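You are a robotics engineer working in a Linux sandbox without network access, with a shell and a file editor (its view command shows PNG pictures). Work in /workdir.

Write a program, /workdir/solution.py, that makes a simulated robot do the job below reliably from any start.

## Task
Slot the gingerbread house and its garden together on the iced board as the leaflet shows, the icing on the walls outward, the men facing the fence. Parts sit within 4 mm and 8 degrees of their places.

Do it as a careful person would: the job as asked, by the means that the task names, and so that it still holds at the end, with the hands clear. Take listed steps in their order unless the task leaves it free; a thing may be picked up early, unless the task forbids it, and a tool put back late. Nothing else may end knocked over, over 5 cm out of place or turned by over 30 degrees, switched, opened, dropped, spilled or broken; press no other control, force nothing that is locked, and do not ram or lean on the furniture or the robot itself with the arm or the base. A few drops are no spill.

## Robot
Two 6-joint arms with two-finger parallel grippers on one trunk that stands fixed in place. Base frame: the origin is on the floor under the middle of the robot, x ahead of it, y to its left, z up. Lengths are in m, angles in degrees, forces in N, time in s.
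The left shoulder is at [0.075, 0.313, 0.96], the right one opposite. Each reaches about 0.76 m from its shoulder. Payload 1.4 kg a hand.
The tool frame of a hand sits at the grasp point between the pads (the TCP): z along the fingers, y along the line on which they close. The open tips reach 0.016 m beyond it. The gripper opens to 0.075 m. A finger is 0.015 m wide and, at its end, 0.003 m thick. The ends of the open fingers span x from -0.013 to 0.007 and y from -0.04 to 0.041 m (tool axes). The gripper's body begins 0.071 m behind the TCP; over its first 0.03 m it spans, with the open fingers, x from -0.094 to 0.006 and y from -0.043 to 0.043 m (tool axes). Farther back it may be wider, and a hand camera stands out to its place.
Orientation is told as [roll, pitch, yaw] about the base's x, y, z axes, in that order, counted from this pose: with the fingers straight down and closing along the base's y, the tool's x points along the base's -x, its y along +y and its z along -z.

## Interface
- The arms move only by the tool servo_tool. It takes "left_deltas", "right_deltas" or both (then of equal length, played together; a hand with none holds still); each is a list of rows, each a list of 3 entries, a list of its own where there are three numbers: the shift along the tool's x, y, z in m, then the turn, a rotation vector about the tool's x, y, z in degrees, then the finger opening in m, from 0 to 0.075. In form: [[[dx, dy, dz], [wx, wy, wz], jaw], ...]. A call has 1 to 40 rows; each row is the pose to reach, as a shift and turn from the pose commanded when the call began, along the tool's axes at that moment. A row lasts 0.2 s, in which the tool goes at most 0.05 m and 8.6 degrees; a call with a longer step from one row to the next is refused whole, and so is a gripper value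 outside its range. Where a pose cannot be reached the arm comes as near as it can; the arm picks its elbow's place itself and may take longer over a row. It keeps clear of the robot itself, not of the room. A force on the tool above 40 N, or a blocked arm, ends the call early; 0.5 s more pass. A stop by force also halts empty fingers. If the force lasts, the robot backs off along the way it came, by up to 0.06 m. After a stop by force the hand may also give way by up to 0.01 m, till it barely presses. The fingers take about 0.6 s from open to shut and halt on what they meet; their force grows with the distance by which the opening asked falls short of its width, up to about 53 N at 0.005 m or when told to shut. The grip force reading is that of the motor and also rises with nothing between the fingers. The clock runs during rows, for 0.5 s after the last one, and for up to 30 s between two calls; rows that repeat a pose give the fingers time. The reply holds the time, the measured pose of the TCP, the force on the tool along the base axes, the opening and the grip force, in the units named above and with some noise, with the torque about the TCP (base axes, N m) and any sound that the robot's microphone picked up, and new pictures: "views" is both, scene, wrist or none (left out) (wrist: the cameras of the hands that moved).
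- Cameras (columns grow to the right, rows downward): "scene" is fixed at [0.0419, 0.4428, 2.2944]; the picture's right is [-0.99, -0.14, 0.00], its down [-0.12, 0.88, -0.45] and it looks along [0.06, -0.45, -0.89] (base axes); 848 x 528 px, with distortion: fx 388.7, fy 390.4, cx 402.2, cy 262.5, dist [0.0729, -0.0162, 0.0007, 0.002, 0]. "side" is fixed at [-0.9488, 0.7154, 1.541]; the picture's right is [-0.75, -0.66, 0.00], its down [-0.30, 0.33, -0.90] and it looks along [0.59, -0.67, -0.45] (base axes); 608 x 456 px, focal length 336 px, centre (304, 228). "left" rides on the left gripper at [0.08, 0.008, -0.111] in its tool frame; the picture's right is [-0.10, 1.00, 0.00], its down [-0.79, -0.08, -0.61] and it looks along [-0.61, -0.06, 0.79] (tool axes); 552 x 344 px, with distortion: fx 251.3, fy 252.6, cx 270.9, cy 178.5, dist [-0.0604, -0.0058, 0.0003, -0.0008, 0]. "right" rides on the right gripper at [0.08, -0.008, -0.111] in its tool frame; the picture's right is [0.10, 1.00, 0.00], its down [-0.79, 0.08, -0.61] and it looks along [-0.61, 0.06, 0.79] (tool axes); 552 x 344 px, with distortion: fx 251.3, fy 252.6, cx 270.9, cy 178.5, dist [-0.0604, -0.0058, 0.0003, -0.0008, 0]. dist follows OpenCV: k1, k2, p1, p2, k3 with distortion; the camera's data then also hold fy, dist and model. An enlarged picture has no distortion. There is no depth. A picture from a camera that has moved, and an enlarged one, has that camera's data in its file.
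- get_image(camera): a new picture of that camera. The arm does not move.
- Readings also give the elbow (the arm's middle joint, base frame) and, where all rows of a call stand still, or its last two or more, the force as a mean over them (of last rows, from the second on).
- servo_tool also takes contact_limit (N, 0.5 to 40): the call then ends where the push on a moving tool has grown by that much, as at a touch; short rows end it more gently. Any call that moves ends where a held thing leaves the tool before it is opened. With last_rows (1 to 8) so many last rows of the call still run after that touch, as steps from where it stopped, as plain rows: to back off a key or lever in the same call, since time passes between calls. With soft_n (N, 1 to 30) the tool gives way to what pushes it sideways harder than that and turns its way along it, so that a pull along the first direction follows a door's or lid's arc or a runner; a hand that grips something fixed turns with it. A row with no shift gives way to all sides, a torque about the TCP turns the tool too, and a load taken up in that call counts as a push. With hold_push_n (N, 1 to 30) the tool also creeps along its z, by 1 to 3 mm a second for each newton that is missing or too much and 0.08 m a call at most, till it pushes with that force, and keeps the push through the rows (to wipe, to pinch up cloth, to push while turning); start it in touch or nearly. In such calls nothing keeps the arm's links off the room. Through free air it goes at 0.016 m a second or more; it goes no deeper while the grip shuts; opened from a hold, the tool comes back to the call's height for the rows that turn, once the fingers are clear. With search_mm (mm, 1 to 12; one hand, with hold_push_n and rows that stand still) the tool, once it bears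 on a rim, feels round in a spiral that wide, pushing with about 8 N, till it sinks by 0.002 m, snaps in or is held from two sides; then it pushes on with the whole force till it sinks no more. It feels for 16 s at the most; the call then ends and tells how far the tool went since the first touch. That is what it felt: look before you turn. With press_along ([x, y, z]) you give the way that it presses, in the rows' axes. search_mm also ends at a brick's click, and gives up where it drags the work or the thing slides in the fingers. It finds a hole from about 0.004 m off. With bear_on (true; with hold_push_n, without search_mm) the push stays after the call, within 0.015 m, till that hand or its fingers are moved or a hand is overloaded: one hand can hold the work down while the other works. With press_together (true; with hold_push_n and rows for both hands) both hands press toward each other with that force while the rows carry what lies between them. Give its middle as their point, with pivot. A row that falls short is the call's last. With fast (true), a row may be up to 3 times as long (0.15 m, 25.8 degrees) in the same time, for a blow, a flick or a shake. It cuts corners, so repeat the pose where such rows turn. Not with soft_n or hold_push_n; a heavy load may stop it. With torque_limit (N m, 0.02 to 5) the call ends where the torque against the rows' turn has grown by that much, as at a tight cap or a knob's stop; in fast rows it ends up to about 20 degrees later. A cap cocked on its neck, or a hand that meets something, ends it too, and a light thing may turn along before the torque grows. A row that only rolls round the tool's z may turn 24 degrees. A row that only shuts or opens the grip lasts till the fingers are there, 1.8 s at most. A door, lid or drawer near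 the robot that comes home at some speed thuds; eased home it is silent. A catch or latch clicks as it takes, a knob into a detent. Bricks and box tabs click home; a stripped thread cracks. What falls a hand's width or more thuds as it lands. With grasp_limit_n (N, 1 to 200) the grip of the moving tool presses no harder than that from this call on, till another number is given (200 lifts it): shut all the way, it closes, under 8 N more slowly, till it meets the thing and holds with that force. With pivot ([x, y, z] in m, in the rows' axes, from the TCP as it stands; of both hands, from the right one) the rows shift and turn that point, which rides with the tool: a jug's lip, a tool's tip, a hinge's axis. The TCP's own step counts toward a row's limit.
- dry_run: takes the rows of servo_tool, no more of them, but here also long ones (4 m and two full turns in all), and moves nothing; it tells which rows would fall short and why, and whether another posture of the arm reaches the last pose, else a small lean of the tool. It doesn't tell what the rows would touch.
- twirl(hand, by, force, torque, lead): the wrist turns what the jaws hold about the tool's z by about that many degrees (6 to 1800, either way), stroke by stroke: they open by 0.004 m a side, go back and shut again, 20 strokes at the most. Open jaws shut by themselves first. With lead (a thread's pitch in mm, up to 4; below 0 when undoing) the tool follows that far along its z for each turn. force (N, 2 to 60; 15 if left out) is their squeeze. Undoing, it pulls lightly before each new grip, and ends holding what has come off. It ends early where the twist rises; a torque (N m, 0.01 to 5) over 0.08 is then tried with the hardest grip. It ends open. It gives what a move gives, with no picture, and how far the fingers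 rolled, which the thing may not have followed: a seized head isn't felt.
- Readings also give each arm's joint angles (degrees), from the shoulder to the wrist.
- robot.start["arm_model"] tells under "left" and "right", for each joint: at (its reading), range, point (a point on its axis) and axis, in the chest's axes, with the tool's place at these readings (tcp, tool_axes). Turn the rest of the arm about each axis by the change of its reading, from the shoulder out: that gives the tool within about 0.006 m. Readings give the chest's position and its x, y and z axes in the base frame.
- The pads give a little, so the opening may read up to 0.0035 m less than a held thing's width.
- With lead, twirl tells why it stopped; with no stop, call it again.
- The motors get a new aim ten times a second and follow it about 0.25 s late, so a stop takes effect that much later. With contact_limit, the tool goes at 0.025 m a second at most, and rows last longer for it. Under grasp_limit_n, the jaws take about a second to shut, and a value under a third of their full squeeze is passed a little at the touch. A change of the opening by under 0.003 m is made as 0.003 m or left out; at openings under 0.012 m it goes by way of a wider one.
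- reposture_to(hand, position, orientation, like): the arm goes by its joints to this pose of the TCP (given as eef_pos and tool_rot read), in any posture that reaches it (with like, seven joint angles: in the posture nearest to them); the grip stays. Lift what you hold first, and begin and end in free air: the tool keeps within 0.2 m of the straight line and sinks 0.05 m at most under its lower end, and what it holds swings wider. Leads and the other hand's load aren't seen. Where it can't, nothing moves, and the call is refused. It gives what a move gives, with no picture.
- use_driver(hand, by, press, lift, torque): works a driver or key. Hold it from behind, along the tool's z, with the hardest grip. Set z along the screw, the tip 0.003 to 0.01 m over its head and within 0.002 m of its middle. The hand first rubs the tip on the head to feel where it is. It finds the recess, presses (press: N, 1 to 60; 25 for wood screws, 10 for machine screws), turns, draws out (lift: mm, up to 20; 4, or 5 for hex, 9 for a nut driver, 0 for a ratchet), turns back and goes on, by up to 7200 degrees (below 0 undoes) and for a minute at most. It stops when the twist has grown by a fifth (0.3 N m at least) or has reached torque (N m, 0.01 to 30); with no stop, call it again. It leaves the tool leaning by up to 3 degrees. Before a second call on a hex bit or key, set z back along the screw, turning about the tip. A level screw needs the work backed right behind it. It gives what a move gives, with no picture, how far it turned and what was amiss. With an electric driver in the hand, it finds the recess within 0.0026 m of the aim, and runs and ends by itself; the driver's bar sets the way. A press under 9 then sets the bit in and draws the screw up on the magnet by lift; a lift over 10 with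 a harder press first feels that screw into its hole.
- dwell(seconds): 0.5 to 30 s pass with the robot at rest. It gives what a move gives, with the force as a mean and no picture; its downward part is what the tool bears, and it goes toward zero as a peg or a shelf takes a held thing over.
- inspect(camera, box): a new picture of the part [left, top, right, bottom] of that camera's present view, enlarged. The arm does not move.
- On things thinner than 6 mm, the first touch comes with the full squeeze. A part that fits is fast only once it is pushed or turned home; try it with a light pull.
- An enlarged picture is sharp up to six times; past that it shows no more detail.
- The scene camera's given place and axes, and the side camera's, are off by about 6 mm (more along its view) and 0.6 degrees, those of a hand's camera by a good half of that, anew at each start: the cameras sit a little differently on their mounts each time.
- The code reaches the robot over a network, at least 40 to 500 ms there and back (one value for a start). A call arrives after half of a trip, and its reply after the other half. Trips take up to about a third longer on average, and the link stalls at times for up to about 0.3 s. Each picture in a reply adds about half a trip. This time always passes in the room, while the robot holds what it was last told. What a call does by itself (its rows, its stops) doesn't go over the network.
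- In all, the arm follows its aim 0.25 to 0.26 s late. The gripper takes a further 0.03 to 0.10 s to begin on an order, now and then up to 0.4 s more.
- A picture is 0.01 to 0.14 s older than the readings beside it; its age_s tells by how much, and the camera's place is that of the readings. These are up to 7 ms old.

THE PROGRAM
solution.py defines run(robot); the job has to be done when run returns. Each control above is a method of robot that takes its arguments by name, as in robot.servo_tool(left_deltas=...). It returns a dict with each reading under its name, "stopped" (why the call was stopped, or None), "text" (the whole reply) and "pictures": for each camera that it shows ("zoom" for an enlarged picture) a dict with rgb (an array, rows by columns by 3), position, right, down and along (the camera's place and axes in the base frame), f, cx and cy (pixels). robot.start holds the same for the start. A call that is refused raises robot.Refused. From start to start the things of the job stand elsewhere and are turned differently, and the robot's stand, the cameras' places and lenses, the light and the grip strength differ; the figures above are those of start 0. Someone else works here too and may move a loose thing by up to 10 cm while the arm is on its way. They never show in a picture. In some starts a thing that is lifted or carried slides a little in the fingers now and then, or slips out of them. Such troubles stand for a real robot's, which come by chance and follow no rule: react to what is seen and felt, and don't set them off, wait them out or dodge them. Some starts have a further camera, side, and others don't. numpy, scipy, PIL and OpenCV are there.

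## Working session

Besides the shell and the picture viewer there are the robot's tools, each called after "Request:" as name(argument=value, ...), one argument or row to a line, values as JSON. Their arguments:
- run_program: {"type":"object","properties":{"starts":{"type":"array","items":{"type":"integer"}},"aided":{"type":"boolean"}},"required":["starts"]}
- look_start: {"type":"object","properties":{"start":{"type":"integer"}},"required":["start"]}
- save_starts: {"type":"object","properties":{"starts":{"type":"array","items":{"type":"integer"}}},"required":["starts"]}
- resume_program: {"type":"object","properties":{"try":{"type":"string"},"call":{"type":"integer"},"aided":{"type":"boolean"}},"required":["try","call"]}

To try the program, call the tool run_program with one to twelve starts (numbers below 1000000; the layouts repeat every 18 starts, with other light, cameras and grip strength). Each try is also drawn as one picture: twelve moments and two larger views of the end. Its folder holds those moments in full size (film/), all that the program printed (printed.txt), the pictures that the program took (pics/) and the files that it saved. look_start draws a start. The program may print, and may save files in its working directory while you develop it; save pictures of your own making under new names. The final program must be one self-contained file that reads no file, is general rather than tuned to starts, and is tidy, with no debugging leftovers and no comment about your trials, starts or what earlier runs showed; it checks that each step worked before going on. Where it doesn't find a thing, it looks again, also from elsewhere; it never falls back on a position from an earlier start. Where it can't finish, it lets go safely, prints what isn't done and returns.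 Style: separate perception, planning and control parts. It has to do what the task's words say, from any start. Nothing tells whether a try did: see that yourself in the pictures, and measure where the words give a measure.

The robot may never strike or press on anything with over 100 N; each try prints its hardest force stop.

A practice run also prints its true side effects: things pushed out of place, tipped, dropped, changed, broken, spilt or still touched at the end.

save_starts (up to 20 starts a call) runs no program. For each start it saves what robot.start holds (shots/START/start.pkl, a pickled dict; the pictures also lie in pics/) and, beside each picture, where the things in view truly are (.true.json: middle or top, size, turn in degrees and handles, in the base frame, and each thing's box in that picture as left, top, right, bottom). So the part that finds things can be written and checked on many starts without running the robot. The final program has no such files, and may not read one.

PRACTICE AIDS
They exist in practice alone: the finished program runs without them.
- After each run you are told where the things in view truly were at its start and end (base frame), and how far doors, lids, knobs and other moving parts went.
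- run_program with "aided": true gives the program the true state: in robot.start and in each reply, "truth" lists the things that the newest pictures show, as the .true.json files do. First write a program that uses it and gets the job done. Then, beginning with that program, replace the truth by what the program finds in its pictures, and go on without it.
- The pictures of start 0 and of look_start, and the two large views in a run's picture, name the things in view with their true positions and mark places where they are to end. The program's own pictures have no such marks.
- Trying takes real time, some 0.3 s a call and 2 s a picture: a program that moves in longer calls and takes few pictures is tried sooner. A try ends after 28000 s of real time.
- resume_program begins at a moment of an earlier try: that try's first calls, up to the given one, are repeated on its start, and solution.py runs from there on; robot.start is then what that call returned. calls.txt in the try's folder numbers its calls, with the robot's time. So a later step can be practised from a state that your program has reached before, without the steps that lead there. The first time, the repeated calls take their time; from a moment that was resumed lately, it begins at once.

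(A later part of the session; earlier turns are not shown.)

```bash
cd /workdir && cat src/a_geometry.py src/b_kit.py
```

```text
"""Build the gingerbread house and its garden on the iced board, in the leaflet's order.

Parts of this file: geometry, the kit's shapes, perception, planning, control, and the job.
Lengths are in metres and angles in radians, except where a name or comment says mm or degrees.
"""
import functools

import cv2
import numpy as np
from scipy.spatial.transform import Rotation

# ======================================================================================
# Geometry
# ======================================================================================

MM = 1e-3
DEG = np.pi / 180
UP = np.array([0.0, 0.0, 1.0])
FINGERS_DOWN = np.diag([-1.0, 1.0, -1.0, 1.0])


class Setback(Exception):
    """A step did not work out."""


def pose(x=0.0, y=0.0, z=0.0, yaw=0.0, pitch=0.0, roll=0.0):
    """4 x 4 pose from a place and from turns about the fixed x (roll), y (pitch) and z (yaw) axes."""
    T = np.eye(4)
    T[:3, :3] = Rotation.from_euler("xyz", [roll, pitch, yaw]).as_matrix()
    T[:3, 3] = x, y, z
    return T


def placed(x, y, z=0.0, yaw=0.0):
    """The same for a level pose in millimetres and degrees."""
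    return pose(x * MM, y * MM, z * MM, yaw * DEG)


def inverse(T):
    out = np.eye(4)
    out[:3, :3] = T[:3, :3].T
    out[:3, 3] = -T[:3, :3].T @ T[:3, 3]
    return out


def apply(T, points):
    """Points moved by one pose, or by each of an array of poses."""
    if T.ndim == 2:
        return np.asarray(points) @ T[:3, :3].T + T[:3, 3]
    return points @ T[..., :3, :3].swapaxes(-1, -2) + T[..., None, :3, 3]


def from_step(step):
    """Pose from six numbers: a shift and a rotation vector."""
    T = np.eye(4)
    T[:3, :3] = Rotation.from_rotvec(step[3:]).as_matrix()
    T[:3, 3] = step[:3]
    return T


def to_step(T):
    return np.r_[T[:3, 3], Rotation.from_matrix(T[:3, :3]).as_rotvec()]


def gap(A, B):
    """The step that leads from pose A to pose B, in A's axes."""
    return to_step(inverse(A) @ B)


def blend(A, B, share):
    return A @ from_step(gap(A, B) * share)


def shifted(T, shift):
    out = T.copy()
    out[..., :3, 3] += shift
    return out


def yaw_of(T):
    return np.arctan2(T[1, 0], T[0, 0])


def wrap(angle):
    return (angle + np.pi) % (2 * np.pi) - np.pi


def unit(v):
    return v / np.maximum(np.linalg.norm(v, axis=-1, keepdims=True), 1e-12)


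def spread(shift_mm, turn_deg):
    """Six standard deviations of a pose, each given as one number or as three."""
    return np.r_[np.ones(3) * shift_mm * MM, np.ones(3) * turn_deg * DEG]


class Prism:
    """A flat outline with holes (mm), drawn out along one axis from `low` to `high` (mm)."""

    AXES = {"z": np.eye(3), "y": np.array([[1.0, 0, 0], [0, 0, 1], [0, 1, 0]]),
            "x": np.array([[0.0, 1, 0], [0, 0, 1], [1, 0, 0]])}

    def __init__(self, outline, holes, axis, low, high, colour):
        self.rings = [self._wound(outline, 1)] + [self._wound(hole, -1) for hole in holes]
        self.axes = self.AXES[axis]
        self.low, self.high, self.colour = low * MM, high * MM, colour
        self.starts = np.vstack(self.rings)
        self.sides = np.vstack([np.roll(ring, -1, 0) - ring for ring in self.rings])
        self.box = np.array([[*self.starts.min(0), self.low], [*self.starts.max(0), self.high]])

    @staticmethod
    def _wound(ring, sense):
        ring = np.array(ring, float) * MM
        after = np.roll(ring, -1, 0)
        area = np.sum(ring[:, 0] * after[:, 1] - ring[:, 1] * after[:, 0])
        return ring if area * sense > 0 else ring[::-1]

    def edges(self):
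        """Each convex edge as (start, end, normal of one face, normal of the other, is a hole's edge)."""
        for number, ring in enumerate(self.rings):
            after = np.roll(ring, -1, 0)
            along = unit(after - ring)
            normals = np.c_[along[:, 1], -along[:, 0], np.zeros(len(ring))]
            for i in range(len(ring)):
                found = [([*ring[i], level], [*after[i], level], cap * UP, normals[i])
                         for level, cap in ((self.low, -1), (self.high, 1))]
                if np.cross(normals[i - 1], normals[i])[2] > 1e-3:
                    found.append(([*ring[i], self.low], [*ring[i], self.high], normals[i - 1], normals[i]))
                for edge in found:
                    yield (*(np.array(edge) @ self.axes), number > 0)

    def _covers(self, flat):
        """Whether points of the outline's plane lie on the material."""
        rel = flat[:, None, :] - self.starts
        rise = self.sides[:, 1]
        spans = (rel[..., 1] < 0) != (rel[..., 1] < rise)
        left = rel[..., 0] < self.sides[:, 0] * rel[..., 1] / np.where(rise == 0, 1, rise)
        return (spans & left).sum(1) % 2 == 1

    def hides(self, eye, points):
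        """Whether the prism lies between the eye and each point."""
        eye, rays = self.axes @ eye, (points - eye) @ self.axes.T
        ends = (self.box[:, None, :] - eye) / np.where(np.abs(rays) < 1e-9, 1e-9, rays)
        enter, leave = np.maximum(ends.min(0).max(1), 0), np.minimum(ends.max(0).min(1), 1)
        hidden = enter < leave
        if hidden.any():
            first = eye[:2] + rays[hidden, :2] * enter[hidden, None]
            run = rays[hidden, :2] * (leave - enter)[hidden, None]
            rel = self.starts - first[:, None, :]
            det = run[:, None, 0] * self.sides[:, 1] - run[:, None, 1] * self.sides[:, 0]
            det = np.where(np.abs(det) < 1e-15, 1e-15, det)
            on_run = (rel[..., 0] * self.sides[:, 1] - rel[..., 1] * self.sides[:, 0]) / det
            on_side = (rel[..., 0] * run[:, None, 1] - rel[..., 1] * run[:, None, 0]) / det
            crosses = ((on_run >= 0) & (on_run <= 1) & (on_side >= 0) & (on_side <= 1)).any(1)
            hidden[hidden] = crosses | self._covers(first + run / 2)
        return hidden

    def distance(self, points):
        """How far each point is from the prism; negative inside."""
        local = points @ self.axes.T
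        rel = local[:, None, :2] - self.starts
        share = np.clip((rel * self.sides).sum(2) / (self.sides ** 2).sum(1), 0, 1)
        flat = np.linalg.norm(rel - share[..., None] * self.sides, axis=2).min(1)
        flat = np.where(self._covers(local[:, :2]), -flat, flat)
        deep = np.maximum(self.low - local[:, 2], local[:, 2] - self.high)
        return np.hypot(np.maximum(flat, 0), np.maximum(deep, 0)) + np.minimum(np.maximum(flat, deep), 0)


class Shape:
    """Prisms that make one rigid thing, with points strung along its edges for matching to pictures."""

    def __init__(self, *prisms, spacing=1.0):
        self.prisms = prisms
        rows, colours = [], []
        for prism in prisms:
            for start, end, first, second, in_hole in prism.edges():
                length = np.linalg.norm(end - start)
                count = max(1, int(length / (spacing * MM)))
                for k in range(count):
                    share = (k + 0.5) / count
                    rows.append(np.r_[start + (end - start) * share, (end - start) / length, first, second,
                                      in_hole, min(share, 1 - share) * length, length / count])
                    colours.append(prism.colour)
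        rows = np.array(rows)
        self.points, self.along, self.first, self.second = (rows[:, k:k + 3] for k in (0, 3, 6, 9))
        self.in_hole, self.to_corner, self.pitch = rows[:, 12] > 0, rows[:, 13], rows[:, 14]
        self.colours = np.array(colours)
        corners = np.vstack([prism.box @ prism.axes for prism in prisms])
        self.box = np.array([corners.min(0), corners.max(0)])
        self.sparse = self.points[::max(1, len(self.points) // 150)]

    def distance(self, points):
        return np.min([prism.distance(points) for prism in self.prisms], axis=0)


class Body:
    """A frame that hangs on another frame (or on the robot's base), with a shape if it is a thing."""

    def __init__(self, name, shape=None, local=None, parent=None):
        self.name, self.shape, self.parent = name, shape, parent
        self.local = np.eye(4) if local is None else local

    @property
    def world(self):
        return self.local if self.parent is None else self.parent.world @ self.local

    def hangs_on(self, other):
        return self is other or (self.parent is not None and self.parent.hangs_on(other))

    def hang_on(self, parent):
        """Change the parent without moving."""
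        world = self.world
        self.parent, self.local = parent, world if parent is None else inverse(parent.world) @ world


# ======================================================================================
# The kit: shapes of its parts, and their places in the racks and on the board (mm)
# ======================================================================================
# A biscuit's frame: origin in the middle of its foot, x along it, z up, icing toward -y.
# The board's frame: origin in the middle of its top, x along it, the fence toward -y.
# A rack's frame: origin on its top under the gable, axes as those of the biscuits in it.

WHITE, WOOD, GINGER, RED, GREEN, CANDY, STRIPE, BLACK = range(8)
THICK = 7.0
SLOT = 8.0
SLOT_DEPTH = 12.0
ROOF_PITCH = 40 * DEG
APEX = 125.0


def mirrored(half):
    return [*half, *((-x, y) for x, y in half[::-1] if x != 0)]


def rectangle(x, y, width, depth):
    return [(x + a * width / 2, y + b * depth / 2) for a, b in ((-1, -1), (1, -1), (1, 1), (-1, 1))]


def arc(x, y, radius, first=0, last=345, count=24):
    return [(x + radius * np.cos(a), y + radius * np.sin(a)) for a in np.linspace(first, last, count) * DEG]


def biscuit(half, holes=(), colour=GINGER):
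    return Shape(Prism(mirrored(half), holes, "y", -THICK / 2, THICK / 2, colour))


def on_slope(down, out):
    """The point of a gable's outline that lies so far down from its apex and so far out from its slope."""
    cos, sin = np.cos(ROOF_PITCH), np.sin(ROOF_PITCH)
    return down * cos + out * sin, APEX - down * sin + out * cos


def gable(holes):
    peg = [on_slope(*p) for p in ((30.5, 0), (30.5, 7), (28, 10), (21, 10), (18.5, 7), (18.5, 0))]
    return biscuit([(55, 0), (56, 2), (56, 78), (44.2, 87.9), (44.2, 48), (35.8, 48), (35.8, 84), (34.5, 96),
                    *peg, (0, APEX)], holes)


def rack_shape(side, slots):
    holes = [arc(side * x, y, 6.7) if length is None else rectangle(side * x, y, length, SLOT)
             for x, y, length in slots]
    return Shape(Prism(rectangle(side * 45, -110, 240, 280), holes, "z", -17, 0, WOOD))


DOOR_GABLE = gable([mirrored([(12, 12), *arc(0, 47, 12, 0, 90, 4)[:-1], (0, 59)])])
WINDOW_GABLE = gable([])
WALL = biscuit([(30.6, 0), (31.8, 4), (31.8, 36), (40.2, 36), (40.2, 4), (41.4, 0), (52, 0), (52, 72)])
DOOR = biscuit([(11.5, 0), (12.5, 2), *arc(0, 44.5, 12.5, 0, 90, 5)[:-1], (0, 57)], colour=RED)
SHORT_TREE = biscuit([(13, 0), (14, 2), (14, 20), (28, 20), (17.8, 42.6), (22.8, 42.6), (12, 68), (5.4, 68),
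                      (4.2, 64), (4.2, 44)], colour=GREEN)
TALL_TREE = biscuit([(4.2, 32), (4.2, 4), (5.4, 0), (14, 0), (14, 8), (28, 8), (17.8, 30.6), (22.8, 30.6),
                     (12.5, 54.6), (17, 54.6), (0, 86)], colour=GREEN)
MAN = biscuit([(15, 0), (16, 2), (16, 15), (15, 16), (9.2, 42), *arc(18.5, 48.2, 6.2, -90, 90, 5), (5.5, 54.4),
               *arc(0, 66, 11.8, -50, 90, 7)[:-1], (0, 77.8)], [[(-3, 15), (3, 15), (0, 27)]])
FENCE = biscuit([(37, 0), (38, 2), (38, 36), (28.5, 46), (19, 36), (9.5, 46), (0, 36)])
POST = Shape(Prism(arc(0, 0, 6), [], "z", 0, 60, CANDY))
RIDGE_STICK = Shape(Prism(arc(0, 0, 6), [], "x", -50, 50, CANDY))
# A roof's frame: origin in the middle of its underside, x toward the eave, y along the ridge.
ROOF_HOLE, KNOB = -20.0, -5.0
ROOF = Shape(Prism(rectangle(0, 0, 86, 112), [rectangle(ROOF_HOLE, y, 14.3, 9.2) for y in (-36, 36)], "z", 0, THICK,
                   GINGER),
             Prism(arc(KNOB, 0, 10), [], "z", THICK, 20, RED), Prism(arc(KNOB, 0, 8), [], "z", 20, 23, RED))

BOARD_SLOTS = [(0, 76, 113.4, SLOT), (0, 4, 113.4, SLOT), (19, -17, SLOT, 26.2), (-108, 35, 29.2, SLOT),
               (108, 20, 33.2, SLOT), (-70, -45, 33.2, SLOT), (-88, -90, 77.4, SLOT), (88, -90, 77.4, SLOT)]
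BOARD = Shape(Prism([p for x, y, a in ((128, 98, 0), (-128, 98, 90), (-128, -98, 180), (128, -98, 270))
                     for p in arc(x, y, 12, a, a + 90, 4)],
                    [rectangle(*slot) for slot in BOARD_SLOTS] + [arc(x, -90, 6.7) for x in (-28, 28)],
                    "z", -SLOT_DEPTH, 0, WHITE))
RACK_SLOTS = [(0, 0, 114), (0, -60, 106), (115, -60, 33.2), (-15, -115, 78), (135, -115, None), (115, 0, 29.5)]
RACKS = {"left": rack_shape(1, RACK_SLOTS + [(70, -115, 26.5)]), "right": rack_shape(-1, RACK_SLOTS)}
# The room that the fingers leave to the rails of the ridge stick's cradle, on the right rack.
CRADLE = Shape(Prism(rectangle(-115, -195, 30, 60), [], "z", -17, 10, WOOD), spacing=10)


# Where the fingers can pinch a slab to slide it: x, y, the width between them, and how high their tips are.
BOARD_HANDLES = [(0, 40, 64, -9), (-40, 40, 64, -9), (40, 40, 64, -9), (-70, -67.5, 37, -9), (-70, -102, 16, -9),
                 (70, -102, 16, -9)]
RACK_HANDLES = [(5, -115, THICK, 8), (30, -30, 52, -9), (5, -87.5, 47, -9)]


class Slab(Body):
    """The board or a rack: it lies loose on the table, its top `height` above it."""

    def __init__(self, name, shape, height, handles):
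        super().__init__(name, shape)
        self.height, self.handles = height * MM, np.array(handles) * MM
        self.found, self.lay_at = False, None

    def covers(self, point):
        local = apply(inverse(self.world), point)[:2]
        return bool(((local > self.shape.box[0, :2]) & (local < self.shape.box[1, :2])).all())


class Slant:
    """A way into an opening: one corner of the foot goes first, set back from its place, and is then slid up to
    one side of the opening after another. Each slide is given by its heading, the corner's distance from the
    part's middle that way, the setback, and the angle by which the part leans that way."""

    def __init__(self, *slides):
        heading, reach, setback, lean = np.array(slides, float).reshape(-1, 4).T[..., None]
        self.ways = np.c_[np.cos(heading * DEG), np.sin(heading * DEG), 0 * heading]
        self.corner, self.setbacks = (self.ways * reach * MM).sum(0), self.ways * setback * MM
        self.turn = (np.cross(UP, self.ways) * lean * DEG).sum(0)


def corners_first(foot):
    """The four slants of a small biscuit with a foot of this half width."""
    tip = np.arctan(1.75 / foot) / DEG + 1
    return [Slant((across, THICK / 2, 3.5, 8), (along, foot, 2.5, tip)) for across in (90, 270) for along in (0, 180)]


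EDGES_FIRST = [Slant((across, THICK / 2, 3.5, 8)) for across in (90, 270)]


class Kind:
    """How one kind of part is held and put in (mm, degrees).

    spots: where (x, z) the fingers may take it; width and squeeze: what is then between them, and with what force.
    headings, tilt: turns of the hand about the part's z, and its greatest lean. The fingers keep `room` from other
    things; below 0 their tips may graze what the part lies on. turns, rolls: turns about its z and its x that leave
    it as it was. It comes down along its z: it is clear of everything `rise` above its place, and meets its
    opening `entry` above it, at one of the `slants`; where it sticks, it is tried at the `pecks` (x, y) beside that.
    joint: the point at which it meets the parts under it. play: the spread of its pose when it is in its place.
    lean: how far it leans once it has tipped in its slot. presses: the forces to try if it is a tight fit.
    """

    def __init__(self, shape, spots, slants=(Slant(),), width=THICK, squeeze=18, headings=(0, 180), tilt=55, room=1,
                 turns=(0,), rolls=(0,), rise=22, entry=SLOT_DEPTH, pecks=((2, 0), (-2, 0)), joint=(0, 0, 34),
                 play=((0.5, 0.5, 0.4), (2, 0.4, 0.5)), lean=0, presses=()):
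        self.shape, self.slants, self.squeeze, self.play = shape, slants, squeeze, spread(*map(np.array, play))
        self.width, self.room, self.rise, self.entry = width * MM, room * MM, rise * MM, entry * MM
        self.pecks = np.array([(x, y, 0) for x, y in ((0, 0), *pecks)]) * MM
        self.joint, self.lean, self.presses = np.array(joint) * MM, lean * DEG, presses
        self.turns = np.array([pose(yaw=turn * DEG, roll=roll * DEG) for turn in turns for roll in rolls])
        self.grips = np.array([placed(x, 0, z, heading) @ pose(pitch=lean * DEG) @ FINGERS_DOWN
                               for x, z in spots for heading in headings for lean in range(-tilt, tilt + 1, 5)])
        self.lying = [self._lying(turn) for turn in ((0,) if shape in (ROOF, RIDGE_STICK) else (90, -90)[:3 - len(turns[:2])])]
        self.bearings = np.arange(0, 180 if shape in (POST, RIDGE_STICK) else 360, 10) * DEG

    def _lying(self, roll):
        """The part's pose when it lies, rolled by so much, on the middle of a level frame."""
        T = pose(roll=roll * DEG)
        corners = apply(T, self.shape.box)
        return shifted(T, -np.r_[corners[:, :2].mean(0), corners[:, 2].min()])

    def leanings(self):
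        """The poses, from its seat, in which the part may be left leaning."""
        return [pose(z=0.006) @ pose(roll=side * self.lean) @ pose(z=-0.006) for side in (-1, 1) if self.lean]

    def hangings(self):
        """The poses, from its seat, in which it may be left too high: all of it, or either end."""
        depth, size = min(self.entry, SLOT_DEPTH * MM), np.ptp(self.shape.box, axis=0)[:2]
        tip = np.eye(3)[1 - size.argmax()] * min(depth / size.max(), 8 * DEG)
        return [pose(z=depth), *(from_step(np.r_[UP * depth / 2, side * tip]) for side in (0, -1, 1))]


class Part(Body):
    """A piece of the kit. `home` is its place in its hand's rack and `goal` its place on the board, where it may
    rest on other parts. `seat` is the place in which it now sits, if any."""

    def __init__(self, name, kind, hand, home, goal, rests_on=()):
        super().__init__(name, kind.shape)
        self.kind, self.hand, self.goal, self.rests_on = kind, hand, goal, rests_on
        self.lies = self.shape in (ROOF, RIDGE_STICK)
        self.home = placed(SIDES[hand] * home[0], *home[1:])
        self.found, self.lost_at = False, None
        self.seat = None if self.lies else self.home

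    @property
    def fitted(self):
        return self.seat is not None and self.parent.shape is BOARD

    @property
    def middle(self):
        return apply(self.world, self.shape.box.mean(0))

    def follows(self):
        """The shift by which the parts that it rests on have taken its goal along."""
        point = apply(self.goal, self.kind.joint)
        moves = [apply(each.local @ inverse(each.seat), point) - point for each in self.rests_on if each.fitted]
        return np.mean(moves or [0 * point], axis=0) * [1, 1, 0]

    def misplacement(self):
        """How far its middle is from that of its seat, and the turn between them, in the seat's axes."""
        off, middle = inverse(self.seat) @ self.local, self.shape.box.mean(0)
        return apply(off, middle) - middle, to_step(off)[3:]

    def is_down(self):
        shift, turn = self.misplacement()
        return abs(shift[2]) < 0.003 and np.linalg.norm(shift) < 0.009 and np.linalg.norm(turn) < 8 * DEG

    def sits(self):
        shift, turn = self.misplacement()
        upright = abs(turn[0]) < self.kind.lean / 2 or not self.kind.lean
        return np.linalg.norm(shift) < 0.003 and np.linalg.norm(turn) < 5 * DEG and upright


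def kit_parts():
    """All parts, in the order in which the leaflet puts them together."""
    either_way, any_way, foot = (0, 180), range(0, 360, 15), -SLOT_DEPTH
    door_gable, window_gable = (Kind(shape, [(0, 113)], EDGES_FIRST, lean=3.5) for shape in (DOOR_GABLE, WINDOW_GABLE))
    wall = Kind(WALL, [(0, 66), (-12, 66), (12, 66)], [Slant((90, 0, 1, 0))], rise=94, entry=44,
                pecks=[(x, 0) for x in (1.8, -1.8, 3.4, -3.4)], play=((0.8, 0.6, 0.6), (1.2, 0.6, 0.6)))
    door = Kind(DOOR, [(0, 52), (-5, 52), (5, 52), (-9, 50), (9, 50)], corners_first(11.5), turns=either_way)
    roof = Kind(ROOF, [(KNOB, 23)], width=20, squeeze=13, headings=any_way, tilt=40, rise=24, entry=10,
                pecks=[(0, y) for y in (1.5, -1.5, 0, 2.8, -2.8)], joint=(ROOF_HOLE, 0, 8),
                play=((1.2, 2.5, 0.8), (0.7, 1.2, 0.8)))
    stick = Kind(RIDGE_STICK, [(x, 11) for x in (0, -18, 18, -38, 38)], width=12, tilt=30, room=-2.5, turns=either_way,
                 rolls=(0, -10, 10, -20, 20), rise=20, entry=4, pecks=(), play=((3, 1, 1), (0, 1, 1)))
    short_tree = Kind(SHORT_TREE, [(0, 48)], corners_first(13), turns=either_way)
    tall_tree = Kind(TALL_TREE, [(0, 76)], turns=either_way, rise=66, entry=56,
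                     pecks=((1.6, 1.6), (-1.6, -1.6), (1.6, -1.6), (-1.6, 1.6)), play=((0.8, 0.8, 0.5), (1.5, 1.5, 2)))
    man = Kind(MAN, [(0, 68)], corners_first(15))
    fence = Kind(FENCE, [(0, 35)], EDGES_FIRST, turns=either_way)
    post = Kind(POST, [(0, 52)], [Slant((heading, 6, 3, 14)) for heading in range(0, 360, 45)], width=12,
                squeeze=24, headings=any_way, tilt=30, turns=any_way, pecks=((0, 1.5), (0, -1.5)),
                play=((0.5, 0.5, 1), (2.5, 2.5, 0)), presses=(5, 8, 11, 14))
    slope = placed(0, 0, APEX + foot) @ pose(pitch=ROOF_PITCH) @ placed(24.5 - ROOF_HOLE, 0)
    gables = [Part("door gable", door_gable, "left", (0, 0, foot), placed(0, 4, foot)),
              Part("window gable", window_gable, "right", (0, 0, foot), placed(0, 76, foot, 180))]
    roofs = [Part("left roof", roof, "left", (0, -190, 0, 0), placed(0, 40, 0, 180) @ slope, gables),
             Part("right roof", roof, "right", (0, -190, 0, 0), placed(0, 40) @ slope, gables)]
    trunk = Part("short tree", short_tree, "left", (115, 0, foot), placed(-108, 35, foot))
    return [
        *gables,
        Part("left wall", wall, "left", (0, -60, foot), placed(-40, 40, 0, -90), gables),
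        Part("right wall", wall, "right", (0, -60, foot), placed(40, 40, 0, 90), gables),
        Part("door", door, "left", (70, -115, foot), placed(19, -17, foot, 90)),
        *roofs,
        Part("ridge stick", stick, "right", (115, -195, 6, 90), placed(0, 40, APEX + foot + 7, 90)),
        trunk,
        Part("tall tree", tall_tree, "right", (115, 0, foot), placed(-108, 35, 0, 90), [trunk]),
        Part("left man", man, "left", (115, -60, foot), placed(-70, -45, foot)),
        Part("right man", man, "right", (115, -60, foot), placed(108, 20, foot)),
        Part("left fence", fence, "left", (-15, -115, foot), placed(-88, -90, foot)),
        Part("right fence", fence, "right", (-15, -115, foot), placed(88, -90, foot)),
        Part("left post", post, "left", (135, -115, foot), placed(-28, -90, foot)),
        Part("right post", post, "right", (135, -115, foot), placed(28, -90, foot))]
```

```bash
cd /workdir && cat src/b_robot.py src/d_world.py
```

```text
# ======================================================================================
# The robot: links of an arm, and the shape of a gripper
# ======================================================================================
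# Joints: base turn, shoulder, elbow, wrist pitch, wrist yaw, roll. `side` is 1 for left, -1 for right.

SIDES = {"left": 1, "right": -1}
ARM_BASE = np.array([0.06, 0.3, 0.96])
SHOULDER_OUT, UPPER_ARM, WRIST, HAND_LENGTH, TCP_OUT = 0.02, 0.264, 0.074, 0.1663, 0.044
FOREARM, FOREARM_BEND = np.hypot(0.245, 0.06), np.arctan2(0.06, 0.245)
JOINT_RANGE = np.array([[-148, 173], [-88, 118], [26, 175], [-88, 88], [2, 178], [-118, 118]]) * DEG
CAMERA_MOUNTS = {"left": from_step([0.08, 0.008, -0.11, -0.4965, -0.546, 1.6025]),
                 "right": from_step([0.08, -0.008, -0.11, -0.5335, -0.483, 1.416])}
WIDE_OPEN = 0.075
RELEASE = 0.009
TABLE_HEIGHT = ARM_BASE[2] - 0.22


def dot(a, b):
    return (a * b).sum(-1)


def arm_plane(azimuth):
    """The level directions along the arm and across it."""
    cos, sin = np.cos(azimuth), np.sin(azimuth)
    return np.stack([cos, sin, 0 * cos], -1), np.stack([-sin, cos, 0 * cos], -1)


def tool_pose(side, joints):
    """Pose of the tool for one set of joint angles or for an array of them."""
    turn, shoulder, elbow, pitch, yaw, roll = (np.asarray(joints)[..., k, None] for k in range(6))
    out, across = arm_plane(-side * turn[..., 0])
    fore, lean, swing = shoulder + elbow - FOREARM_BEND, np.pi - shoulder - elbow - pitch, side * (yaw - np.pi / 2)
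    down = np.sin(lean) * out - np.cos(lean) * UP
    wrist = (ARM_BASE * [1, side, 1] + (SHOULDER_OUT + UPPER_ARM * np.sin(shoulder) + FOREARM * np.sin(fore)) * out
             + (UPPER_ARM * np.cos(shoulder) + FOREARM * np.cos(fore)) * UP + WRIST * down)
    z = np.cos(swing) * down + np.sin(swing) * across
    back = -np.cos(lean) * out - np.sin(lean) * UP
    x = np.cos(roll) * back - side * np.sin(roll) * np.cross(z, back)
    T = np.zeros(z.shape[:-1] + (4, 4))
    T[..., :3, :] = np.stack([x, np.cross(z, x), z, wrist + HAND_LENGTH * z + TCP_OUT * x], -1)
    T[..., 3, 3] = 1
    return T


def forearm(side, joints):
    """Points along the arm from the elbow to the hand, for one set of joint angles or for an array of them."""
    turn, shoulder, elbow, pitch = (np.asarray(joints)[..., k, None] for k in range(4))
    out, fore, lean = arm_plane(-side * turn[..., 0])[0], shoulder + elbow - FOREARM_BEND, shoulder + elbow + pitch
    at_elbow = ARM_BASE * [1, side, 1] + SHOULDER_OUT * out + UPPER_ARM * (np.sin(shoulder) * out + np.cos(shoulder) * UP)
    at_wrist = at_elbow + FOREARM * (np.sin(fore) * out + np.cos(fore) * UP)
    at_hand = at_wrist + WRIST * (np.sin(lean) * out + np.cos(lean) * UP)
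    return np.concatenate([np.linspace(at_elbow, at_wrist, 6, axis=-2), at_hand[..., None, :]], -2)


def joint_angles(side, T):
    """Joint angles for one pose of the tool or for an array of them. Out of reach, the arm is straight."""
    x, z = T[..., :3, 0], T[..., :3, 2]
    wrist = T[..., :3, 3] - HAND_LENGTH * z - TCP_OUT * x - ARM_BASE * [1, side, 1]
    azimuth = np.arctan2(wrist[..., 1], wrist[..., 0])
    out, across = arm_plane(azimuth)
    lean = np.arctan2(dot(z, out), -z[..., 2])
    far = dot(wrist, out) - SHOULDER_OUT - WRIST * np.sin(lean)
    high = wrist[..., 2] + WRIST * np.cos(lean)
    bend = np.arccos(np.clip((far ** 2 + high ** 2 - UPPER_ARM ** 2 - FOREARM ** 2) / (2 * UPPER_ARM * FOREARM), -1, 1))
    shoulder = np.arctan2(far, high) - np.arctan2(FOREARM * np.sin(bend), UPPER_ARM + FOREARM * np.cos(bend))
    elbow = bend + FOREARM_BEND
    back = -np.cos(lean)[..., None] * out - np.sin(lean)[..., None] * UP
    return np.stack([-side * azimuth, shoulder, elbow, np.pi - shoulder - elbow - lean,
                     np.pi / 2 + side * np.arcsin(np.clip(dot(z, across), -1, 1)),
                     -side * np.arctan2(dot(x, np.cross(z, back)), dot(x, back))], -1)


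def joint_margin(joints):
    """Degrees by which the joints keep off their stops, and the elbow off the straight arm."""
    stops = np.minimum(joints - JOINT_RANGE[:, 0], JOINT_RANGE[:, 1] - joints).min(-1)
    return np.minimum(stops, (joints[..., 2] - FOREARM_BEND) / 2 - 6 * DEG) / DEG


def jacobian(side, joints):
    """Shift and turn of the tool, in its own axes, for a unit turn of each joint."""
    here = tool_pose(side, joints)
    return np.array([gap(here, T) for T in tool_pose(side, joints + np.eye(6) * 1e-5)]).T / 1e-5


# A finger (mm, tool frame): the x of its flat front, its thickness by z, and the x of its back by z.
FINGER_FRONT, FINGER_END = 5.4, 13.7
FINGER_THICKNESS = [(2.9, FINGER_END), (2.9, 12), (7.6, -14), (14.4, -30), (22.7, -50), (23.3, -58), (23.3, -66)]
FINGER_BACK = [(-6.6, FINGER_END), (-9.4, 10), (-18.1, 0), (-27.9, -15), (-37.4, -30), (-48.5, -45), (-72, -55),
               (-94, -66)]


def finger_shape(side):
    """The two faces of a finger that make its outline for the hand's camera, with its pad at y = 0."""
    front = [(0, -66), (0, FINGER_END), *((side * y, z) for y, z in FINGER_THICKNESS)]
    pad = [(FINGER_FRONT, -66), (FINGER_FRONT, FINGER_END), *FINGER_BACK]
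    return Shape(Prism(front, [], "x", FINGER_FRONT - 0.2, FINGER_FRONT, BLACK),
                 Prism(pad, [], "y", min(0, side * 0.2), max(0, side * 0.2), BLACK))


FINGERS = {side: finger_shape(side) for side in (-1, 1)}
FINGER_HULL = [(-9, FINGER_END), (-94, -64)]
GRIPPER = Shape(Prism([(FINGER_FRONT, -66), (FINGER_FRONT, FINGER_END), *FINGER_BACK], [], "y", -11, 11, BLACK),
                Prism([(8, -50), (8, -110), (-8, -110), (-8, -280), (-80, -280), (-80, -110), (-94, -110), (-94, -60),
                       (-60, -50)], [], "y", -45, 45, BLACK),
                Prism(rectangle(85, -122, 46, 48), [], "y", -32, 32, BLACK), spacing=10)
TRUNK = Body("trunk", Shape(Prism(rectangle(40, 0, 250, 900), [], "z", 790, 862, BLACK),
                            *(Prism(arc(60, y, 55, 0, 315, 8), [], "z", 862, 1020, BLACK) for y in (-300, 300)),
                            Prism(rectangle(-40, 0, 140, 140), [], "z", 0, 1500, BLACK), spacing=200))


def box_points(low, high, spacing):
    axes = [np.linspace(a, b, int(np.ceil((b - a) / spacing)) + 1) for a, b in zip(low, high)]
    grid = np.stack(np.meshgrid(*axes), -1).reshape(-1, 3)
    return grid[((grid == low) | (grid == high)).any(1)]


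@functools.lru_cache
def gripper_points(opening):
    """Points over the outside of the fingers, the gripper's body and its camera."""
    parts = [box_points((-94, -45, -110), (8, 45, -70), 15), box_points((-80, -38, -200), (-8, 38, -110), 24),
             box_points((62, -32, -146), (108, 32, -98), 12)]
    for z in (16, 12, 8, 4, 0, -5, -10, -16, -22, -29, -36, -44, -52, -60):
        thick, back = (np.interp(-z, [-p[1] for p in line], [p[0] for p in line])
                       for line in (FINGER_THICKNESS, FINGER_HULL))
        ring = box_points((back, 0, z), (FINGER_FRONT + 1, thick, z), 6 if z > -20 else 10) + [0, opening / MM / 2, 0]
        parts += [ring, ring * [1, -1, 1]]
    return np.vstack(parts) * MM


HAND_CORNERS = np.vstack([box_points((-94, -45, -110), (8, 45, -70), 52), box_points((62, -32, -146), (108, 32, -98), 64),
                          box_points((-80, -38, -200), (-8, 38, -150), 80)]) * MM


def trunk_room(side, motors):
    """How far the hand is from the trunk's plate as the robot itself reckons it, which is by its motors."""
    points = apply(tool_pose(side, motors), HAND_CORNERS)
    return np.linalg.norm(np.maximum(points[..., ::2] - TRUNK.shape.prisms[0].box[1, ::2], 0), axis=-1).min(-1)


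class Estimator:
    """Kalman filter over the arms' joint offsets, the table's height, and the places of the board and the racks."""

    ARM_NOISE = spread(1.3, 0.25)

    def __init__(self, arms, slabs):
        self.arms, self.slabs = arms, slabs
        self.rows = {arm: slice(1 + 6 * k, 7 + 6 * k) for k, arm in enumerate(arms)}
        self.rows.update({slab: slice(13 + 3 * k, 16 + 3 * k) for k, slab in enumerate(slabs)})
        self.state = np.r_[TABLE_HEIGHT, np.zeros(12 + 3 * len(slabs))]
        self.covariance = np.diag(np.r_[0.015, np.full(12, 3 * DEG), np.zeros(3 * len(slabs))] ** 2)

    @property
    def table(self):
        return self.state[0]

    def _slab_pose(self, state, slab):
        x, y, yaw = state[self.rows[slab]]
        return pose(x, y, state[0] + slab.height, yaw)

    def _expect(self, state, arm, slab):
        """The tool's pose in the slab's frame, and its slopes by the state."""
        poses = [inverse(self._slab_pose(trial, slab)) @ tool_pose(arm.side, arm.links + trial[self.rows[arm]])
                 for trial in np.vstack([state, state + 1e-5 * np.eye(len(state))])]
        return poses[0], np.array([gap(poses[0], T) for T in poses[1:]]).T / 1e-5

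    def doubt(self, arm, slab):
        """Six standard deviations of the tool's pose relative to the slab."""
        slopes = self._expect(self.state, arm, slab)[1]
        return np.sqrt(np.diag(slopes @ self.covariance @ slopes.T) + self.ARM_NOISE ** 2)

    def loosen(self, slab, shift, turn):
        """The slab is about where its body is now, but may have moved by so much more."""
        rows = self.rows[slab]
        self.state[rows] = *slab.local[:2, 3], yaw_of(slab.local)
        self.covariance[rows, rows] += np.diag([shift, shift, turn]) ** 2

    def update(self, arm, slab, covariance):
        """Take in the tool's pose relative to the slab, as a picture has just shown it."""
        seen = inverse(slab.world) @ arm.tool.world
        noise = covariance + np.diag(self.ARM_NOISE ** 2)
        state = self.state
        for number in range(4):
            expected, slopes = self._expect(state, arm, slab)
            surprise = gap(expected, seen) + slopes @ (state - self.state)
            weight = np.linalg.inv(slopes @ self.covariance @ slopes.T + noise)
            if number == 0 and surprise @ weight @ surprise > 22:
                self.loosen(slab, 0.03, 0.2)
                state = self.state
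                continue
            gain = self.covariance @ slopes.T @ weight
            state = self.state + gain @ surprise
        self.state, self.covariance = state, self.covariance - gain @ slopes @ self.covariance
        for each in self.slabs:
            each.local = self._slab_pose(state, each)
        for each in self.arms:
            each.offsets = state[self.rows[each]]
            each.reckon()
        arm.correct(slab.world @ seen)


class World:
    """What the robot knows of the things on the table."""

    def __init__(self, arms):
        self.arms = arms
        self.board = Slab("board", BOARD, 24, BOARD_HANDLES)
        self.racks = {hand: Slab(hand + " rack", RACKS[hand], 17, np.multiply(RACK_HANDLES, [side, 1, 1, 1]))
                      for hand, side in SIDES.items()}
        self.slabs = [self.board, *self.racks.values()]
        self.cradle = Body("cradle", CRADLE, None, self.racks["right"])
        self.parts = kit_parts()
        for part in self.parts:
            if part.seat is not None:
                part.parent, part.local = self.racks[part.hand], part.home
        self.estimator = Estimator(list(arms.values()), self.slabs)
        self.front, self.back, self.unseen = 0.3, 0.62, 0.15

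    @property
    def table(self):
        return self.estimator.table

    def note_extent(self):
        """All things are found: the table is free between the fronts and the backs of the slabs, and a bit beyond."""
        for slab in self.slabs:
            slab.lay_at = slab.world
        along = np.concatenate([apply(slab.world, slab.shape.sparse)[:, 0] for slab in self.slabs])
        self.front = min(apply(rack.world, rack.shape.sparse)[:, 0].min() for rack in self.racks.values())
        self.back, self.unseen = along.max() + 0.07, 0

    def scene(self):
        return [body for body in self.slabs + self.parts if body.found] + [arm.tool for arm in self.arms.values()]

    def group(self, slab):
        """The slab and the parts that sit in it."""
        return [slab, *(part for part in self.parts if part.parent is slab and part.seat is not None)]

    def support(self, point):
        """The slab under a point, or None."""
        return next((slab for slab in self.slabs if slab.found and slab.covers(point)), None)

    def floor(self, point):
        slab = self.support(point)
        return self.table + (slab.height if slab else 0)


SURE, LIKELY, DOUBTFUL = 0.8, 0.58, 0.4


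class Eyes:
    """Takes pictures with the hands' cameras and brings the world up to date with them."""

    def __init__(self, robot, world):
        self.robot, self.world = robot, world
        self.balance = {arm: np.ones(3) for arm in world.arms.values()}
        self.latest = {}

    def picture(self, arm):
        reply = self.robot.get_image(camera=arm.name)
        self.latest[arm] = self._develop(arm, reply["pictures"][arm.name])
        return self.latest[arm]

    def enlarged(self, arm, points):
        """An enlarged picture of the part of the view that holds the points."""
        whole = self.latest[arm]
        size, pixels = np.array([whole.width, whole.height]), whole.project(points)
        pixels = np.clip(pixels, 0, size)
        half = size * np.clip(((np.ptp(pixels, axis=0) + 30) / size).max(), 0.22, 0.6) / 2
        centre = np.clip((pixels.min(0) + pixels.max(0)) / 2, half, size - half)
        reply = self.robot.inspect(camera=arm.name, box=[int(v) for v in (*(centre - half), *(centre + half))])
        return self._develop(arm, reply["pictures"]["zoom"])

    def _develop(self, arm, data):
        picture = Picture(data, arm.camera, self.balance[arm])
        picture.block(arm.tool, arm.opening)
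        return picture

    def calibrate(self, arm):
        """Find how the camera sits on the hand from the open fingers in the first picture."""
        picture = self.latest[arm] = Picture(self.robot.start["pictures"][arm.name], arm.camera)
        fingers = [Body("finger", FINGERS[side], pose(y=side * arm.opening / 2), arm.tool) for side in (-1, 1)]
        free = {arm.camera: spread(np.array([2.2, 2.2, 5]), 0.2)}
        picture.block(arm.tool, None)
        start = Search(picture, arm.tool, fingers, fingers).refine(free, (3, 1.5))
        Fit([picture], fingers, free, fingers, start, reaches=(5, 3, 2, 2)).adopt()
        picture.block(arm.tool, arm.opening)

    def balance_on_board(self, arm):
        """Take the board's icing in the latest picture for white."""
        picture, grid = self.latest[arm], box_points((-0.1, -0.07, 0), (0.1, 0.07, 0), 0.01)
        pixels = picture.project(apply(self.world.board.world, grid))
        white = np.median(picture.sample(picture.rgb, pixels[picture.shows(pixels)][None])[0], axis=0)
        self.balance[arm] = self.balance[arm] * white.mean() / white

    def _fit_slab(self, arm, slab, doubt, sizes):
        """Fit the hand's pose to a slab and to what sits in it, after a rough search at these sizes."""
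        picture, bodies = self.latest[arm], self.world.group(slab)
        scene, free = list({*self.world.scene(), *bodies}), {arm.tool: doubt}
        start = Search(picture, slab, bodies, scene, 240).refine(free, sizes) if sizes else ()
        start = Fit([picture], bodies, free, scene, start, reaches=(8, 5)).poses
        free |= {part: part.kind.play / (1 if part.fitted else 2) for part in bodies[1:]}
        fit = Fit([picture], bodies, free, scene, start, reaches=(4, 3, 2, 2))
        fit.score = (fit.quality() + fit.quality(slab)) / 2
        return fit

    def _accept(self, arm, slab, fit):
        fit.adopt(arm.tool)
        self.world.estimator.update(arm, slab, fit.covariance[:6, :6])
        for body in self.world.group(slab):
            body.found = True

    def track(self, arm, slab):
        """Find a slab in the latest picture, near where it was. Returns whether it is there."""
        doubt, fits = self.world.estimator.doubt(arm, slab), []
        for factor, sizes in ((2, ()), (2, (6, 3)), (4, (12, 6, 3))):
            fits.append(self._fit_slab(arm, slab, factor * doubt, sizes))
            if fits[-1].score > SURE:
                break
        fit = best_of(fits)
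        if fit.score > LIKELY:
            self._accept(arm, slab, fit)
        return fit.score > LIKELY

    def find(self, arm, slab, reach, turn):
        """Search the latest picture for a slab, so far from where it is thought to be and turned by so much."""
        before, bodies, fits = slab.local, self.world.group(slab), {}
        turns = np.arange(-turn, turn + 1e-6, 12 * DEG)
        for slab.local in Search(self.latest[arm], slab, bodies, bodies).scan(reach, turns, 15 * MM, 4):
            fits[self._fit_slab(arm, slab, spread(20, 4), (12, 6, 3))] = slab.local
        fit = best_of(fits)
        if fit is None or fit.score < LIKELY + 0.05:
            slab.local = before
            return False
        slab.local = fits[fit]
        self.world.estimator.loosen(slab, 0.1, 0.5)
        self._accept(arm, slab, fit)
        return True

    def locate(self, arm, slab):
        """Take a picture and find a slab in it, also if it has been moved."""
        self.picture(arm)
        return self.track(arm, slab) or self.find(arm, slab, 0.135, 36 * DEG)

    def _fit_lying(self, pictures, part, frame, sizes):
        """Fit a part that hangs on a level frame at the height of what it lies on: flat, or else aslant."""
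        scene, fits = list({*self.world.scene(), part}), []
        for free in (spread(np.array([10, 10, 1]), np.array([0.3, 0.3, 10])), spread(9, np.array([8, 8, 10]))):
            start = Search(pictures[0], frame, [part], scene).refine({frame: free}, sizes)
            fits.append(Fit(pictures, [part], {frame: free}, scene, start))
            if fits[0].score > 0.9:
                break
        fits[0].score += 0.07
        return best_of(fits)

    def _level(self, x, y, yaw):
        return pose(x, y, self.world.floor(np.array([x, y, 0])), yaw)

    def _lay(self, part, found):
        """Take the best of the poses found for a part that lies about, if it is good. Returns whether it is."""
        fit = best_of(found)
        if fit is None or fit.score < LIKELY:
            return False
        part.parent, part.local, part.found, part.seat = None, found[fit], True, None
        part.hang_on(self.world.support(part.middle))
        return True

    def find_loose(self, arm, part, centre, reach):
        """Search the latest picture for a part that lies about. Returns whether it is there."""
        picture, before, frame, found = self.latest[arm], (part.parent, part.local), Body("frame"), []
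        others = [other.middle for other in self.world.parts if other is not part and other.found]
        for lying in part.kind.lying:
            part.parent, part.local, frame.local = frame, lying, self._level(*centre[:2], 0)
            for T in Search(picture, frame, [part], [part]).scan(reach, part.kind.bearings, 7 * MM, 3):
                frame.local = self._level(*T[:2, 3], yaw_of(T))
                fit = self._fit_lying([picture], part, frame, (6, 3))
                fit.adopt()
                if fit.score > DOUBTFUL and all(np.linalg.norm(part.middle - other) > 0.015 for other in others):
                    found.append((fit.score, part.world))
        part.parent, part.local = before
        return any(self.refit_loose(arm, part, T) for _, T in sorted(found, key=lambda each: -each[0])[:2])

    def refit_loose(self, arm, part, now):
        """Refine the pose of a part that lies about, from the latest picture and an enlarged one."""
        pictures = [self.enlarged(arm, apply(now, part.shape.sparse)), self.latest[arm]]
        before, frame = (part.parent, part.local), Body("frame")
        lying = max(part.kind.lying, key=lambda T: T[2, :3] @ now[2, :3])
        T = now @ inverse(lying)
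        part.parent, part.local, frame.local = frame, lying, self._level(*T[:2, 3], yaw_of(T))
        fit = self._fit_lying(pictures, part, frame, (9, 6, 3))
        found = {fit: fit.poses[frame] @ lying}
        frame.local = T
        fit = Fit(pictures, [part], {frame: spread(6, 6)}, self.world.scene())
        found[fit] = fit.poses[frame] @ lying
        part.parent, part.local = before
        return self._lay(part, found)

    def _fit_seated(self, pictures, part, free, stances):
        """The best fit of a part in its seat: from where it was, or else from one of some poses near the seat."""
        scene = self.world.scene()
        fits = [Fit(pictures, [part], {part: free}, scene, expected={part: part.seat}, reaches=(5, 3, 2, 2))]
        fits[0].score += 0.03
        for T in stances if fits[0].score < 0.9 else ():
            fits.append(Fit(pictures, [part], {part: free}, scene, {part: part.seat @ T}, {part: part.seat @ T},
                            (5, 3, 2, 2)))
        return best_of(fits)

    def refit_seated(self, arm, part):
        """Refine the pose of a part in its seat from the latest picture. Returns whether it is there."""
        fit = Fit([self.latest[arm]], [part], {part: part.kind.play}, self.world.scene())
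        if fit.score > DOUBTFUL:
            fit.adopt()
        return fit.score > DOUBTFUL

    def examine(self, arm, part):
        """Look closely at a part in its seat, where it may also lean or stand too high. Returns how well it is seen."""
        kind, pictures = part.kind, [self.latest[arm], self.enlarged(arm, apply(part.world, part.shape.sparse))]
        free = np.hypot(kind.play, spread(np.array([1, 1, 2]), 1.5) * (kind.play > 0))
        fit = self._fit_seated(pictures, part, free, [np.eye(4), *kind.leanings(), *kind.hangings()])
        if fit.score > DOUBTFUL:
            fit.adopt()
        return fit.score

    def align(self, arm, watcher, part, slab):
        """Find a slab and how the held part sits in the fingers, from its own hand and from the other one.
        Returns whether the slab is there."""
        viewers = [each for each in (watcher, arm) if each is not None]
        located = {each: inverse(slab.world) @ each.tool.world for each in viewers if self.locate(each, slab)}
        if not located:
            return False
        for each, T in located.items():
            each.correct(slab.world @ T)
        pictures, scene = [self.latest[each] for each in viewers], self.world.scene()
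        slip = spread(np.array([0.3, 0.7, 0.3]), np.array([0.8, 0.3, 0.8]))
        if watcher is not None:
            pictures.insert(0, self.enlarged(watcher, apply(part.world, part.shape.sparse)))
            slip = spread(np.array([5, 0.7, 5]), np.array([1, 6, 1.5]))
        fits = [Fit(pictures, [part], {arm.hold: slip}, scene)]
        fits[0].score += 0.05
        for factor, sizes in ((1, (5, 3)), (2.5, (9, 5, 3))) if watcher is not None else ():
            if best_of(fits).score < SURE:
                start = Search(pictures[0], arm.hold, [part], scene).refine({arm.hold: factor * slip}, sizes)
                fits.append(Fit(pictures, [part], {arm.hold: slip}, scene, start))
        seen, group = best_of(fits), self.world.group(slab)
        trusted = seen.score > DOUBTFUL
        for support in (each for each in part.rests_on if each in group):
            fit = self._fit_seated(pictures, support, support.kind.play, [np.eye(4), *support.kind.leanings()])
            if fit.score > DOUBTFUL:
                fit.adopt()
        free = {each.tool: self.world.estimator.doubt(each, slab) for each in viewers}
        free |= {arm.hold: slip * trusted} | {each: each.kind.play for each in group[1:]}
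        fit = Fit(pictures, [part, *group] if trusted else group, free, scene, seen.poses if trusted else (),
                  reaches=(3, 2))
        fit.adopt(arm.hold, *(each for each in part.rests_on if each in group and fit.quality(each) > DOUBTFUL))
        for each in viewers:
            each.correct(fit.poses[each.tool])
        return True
```

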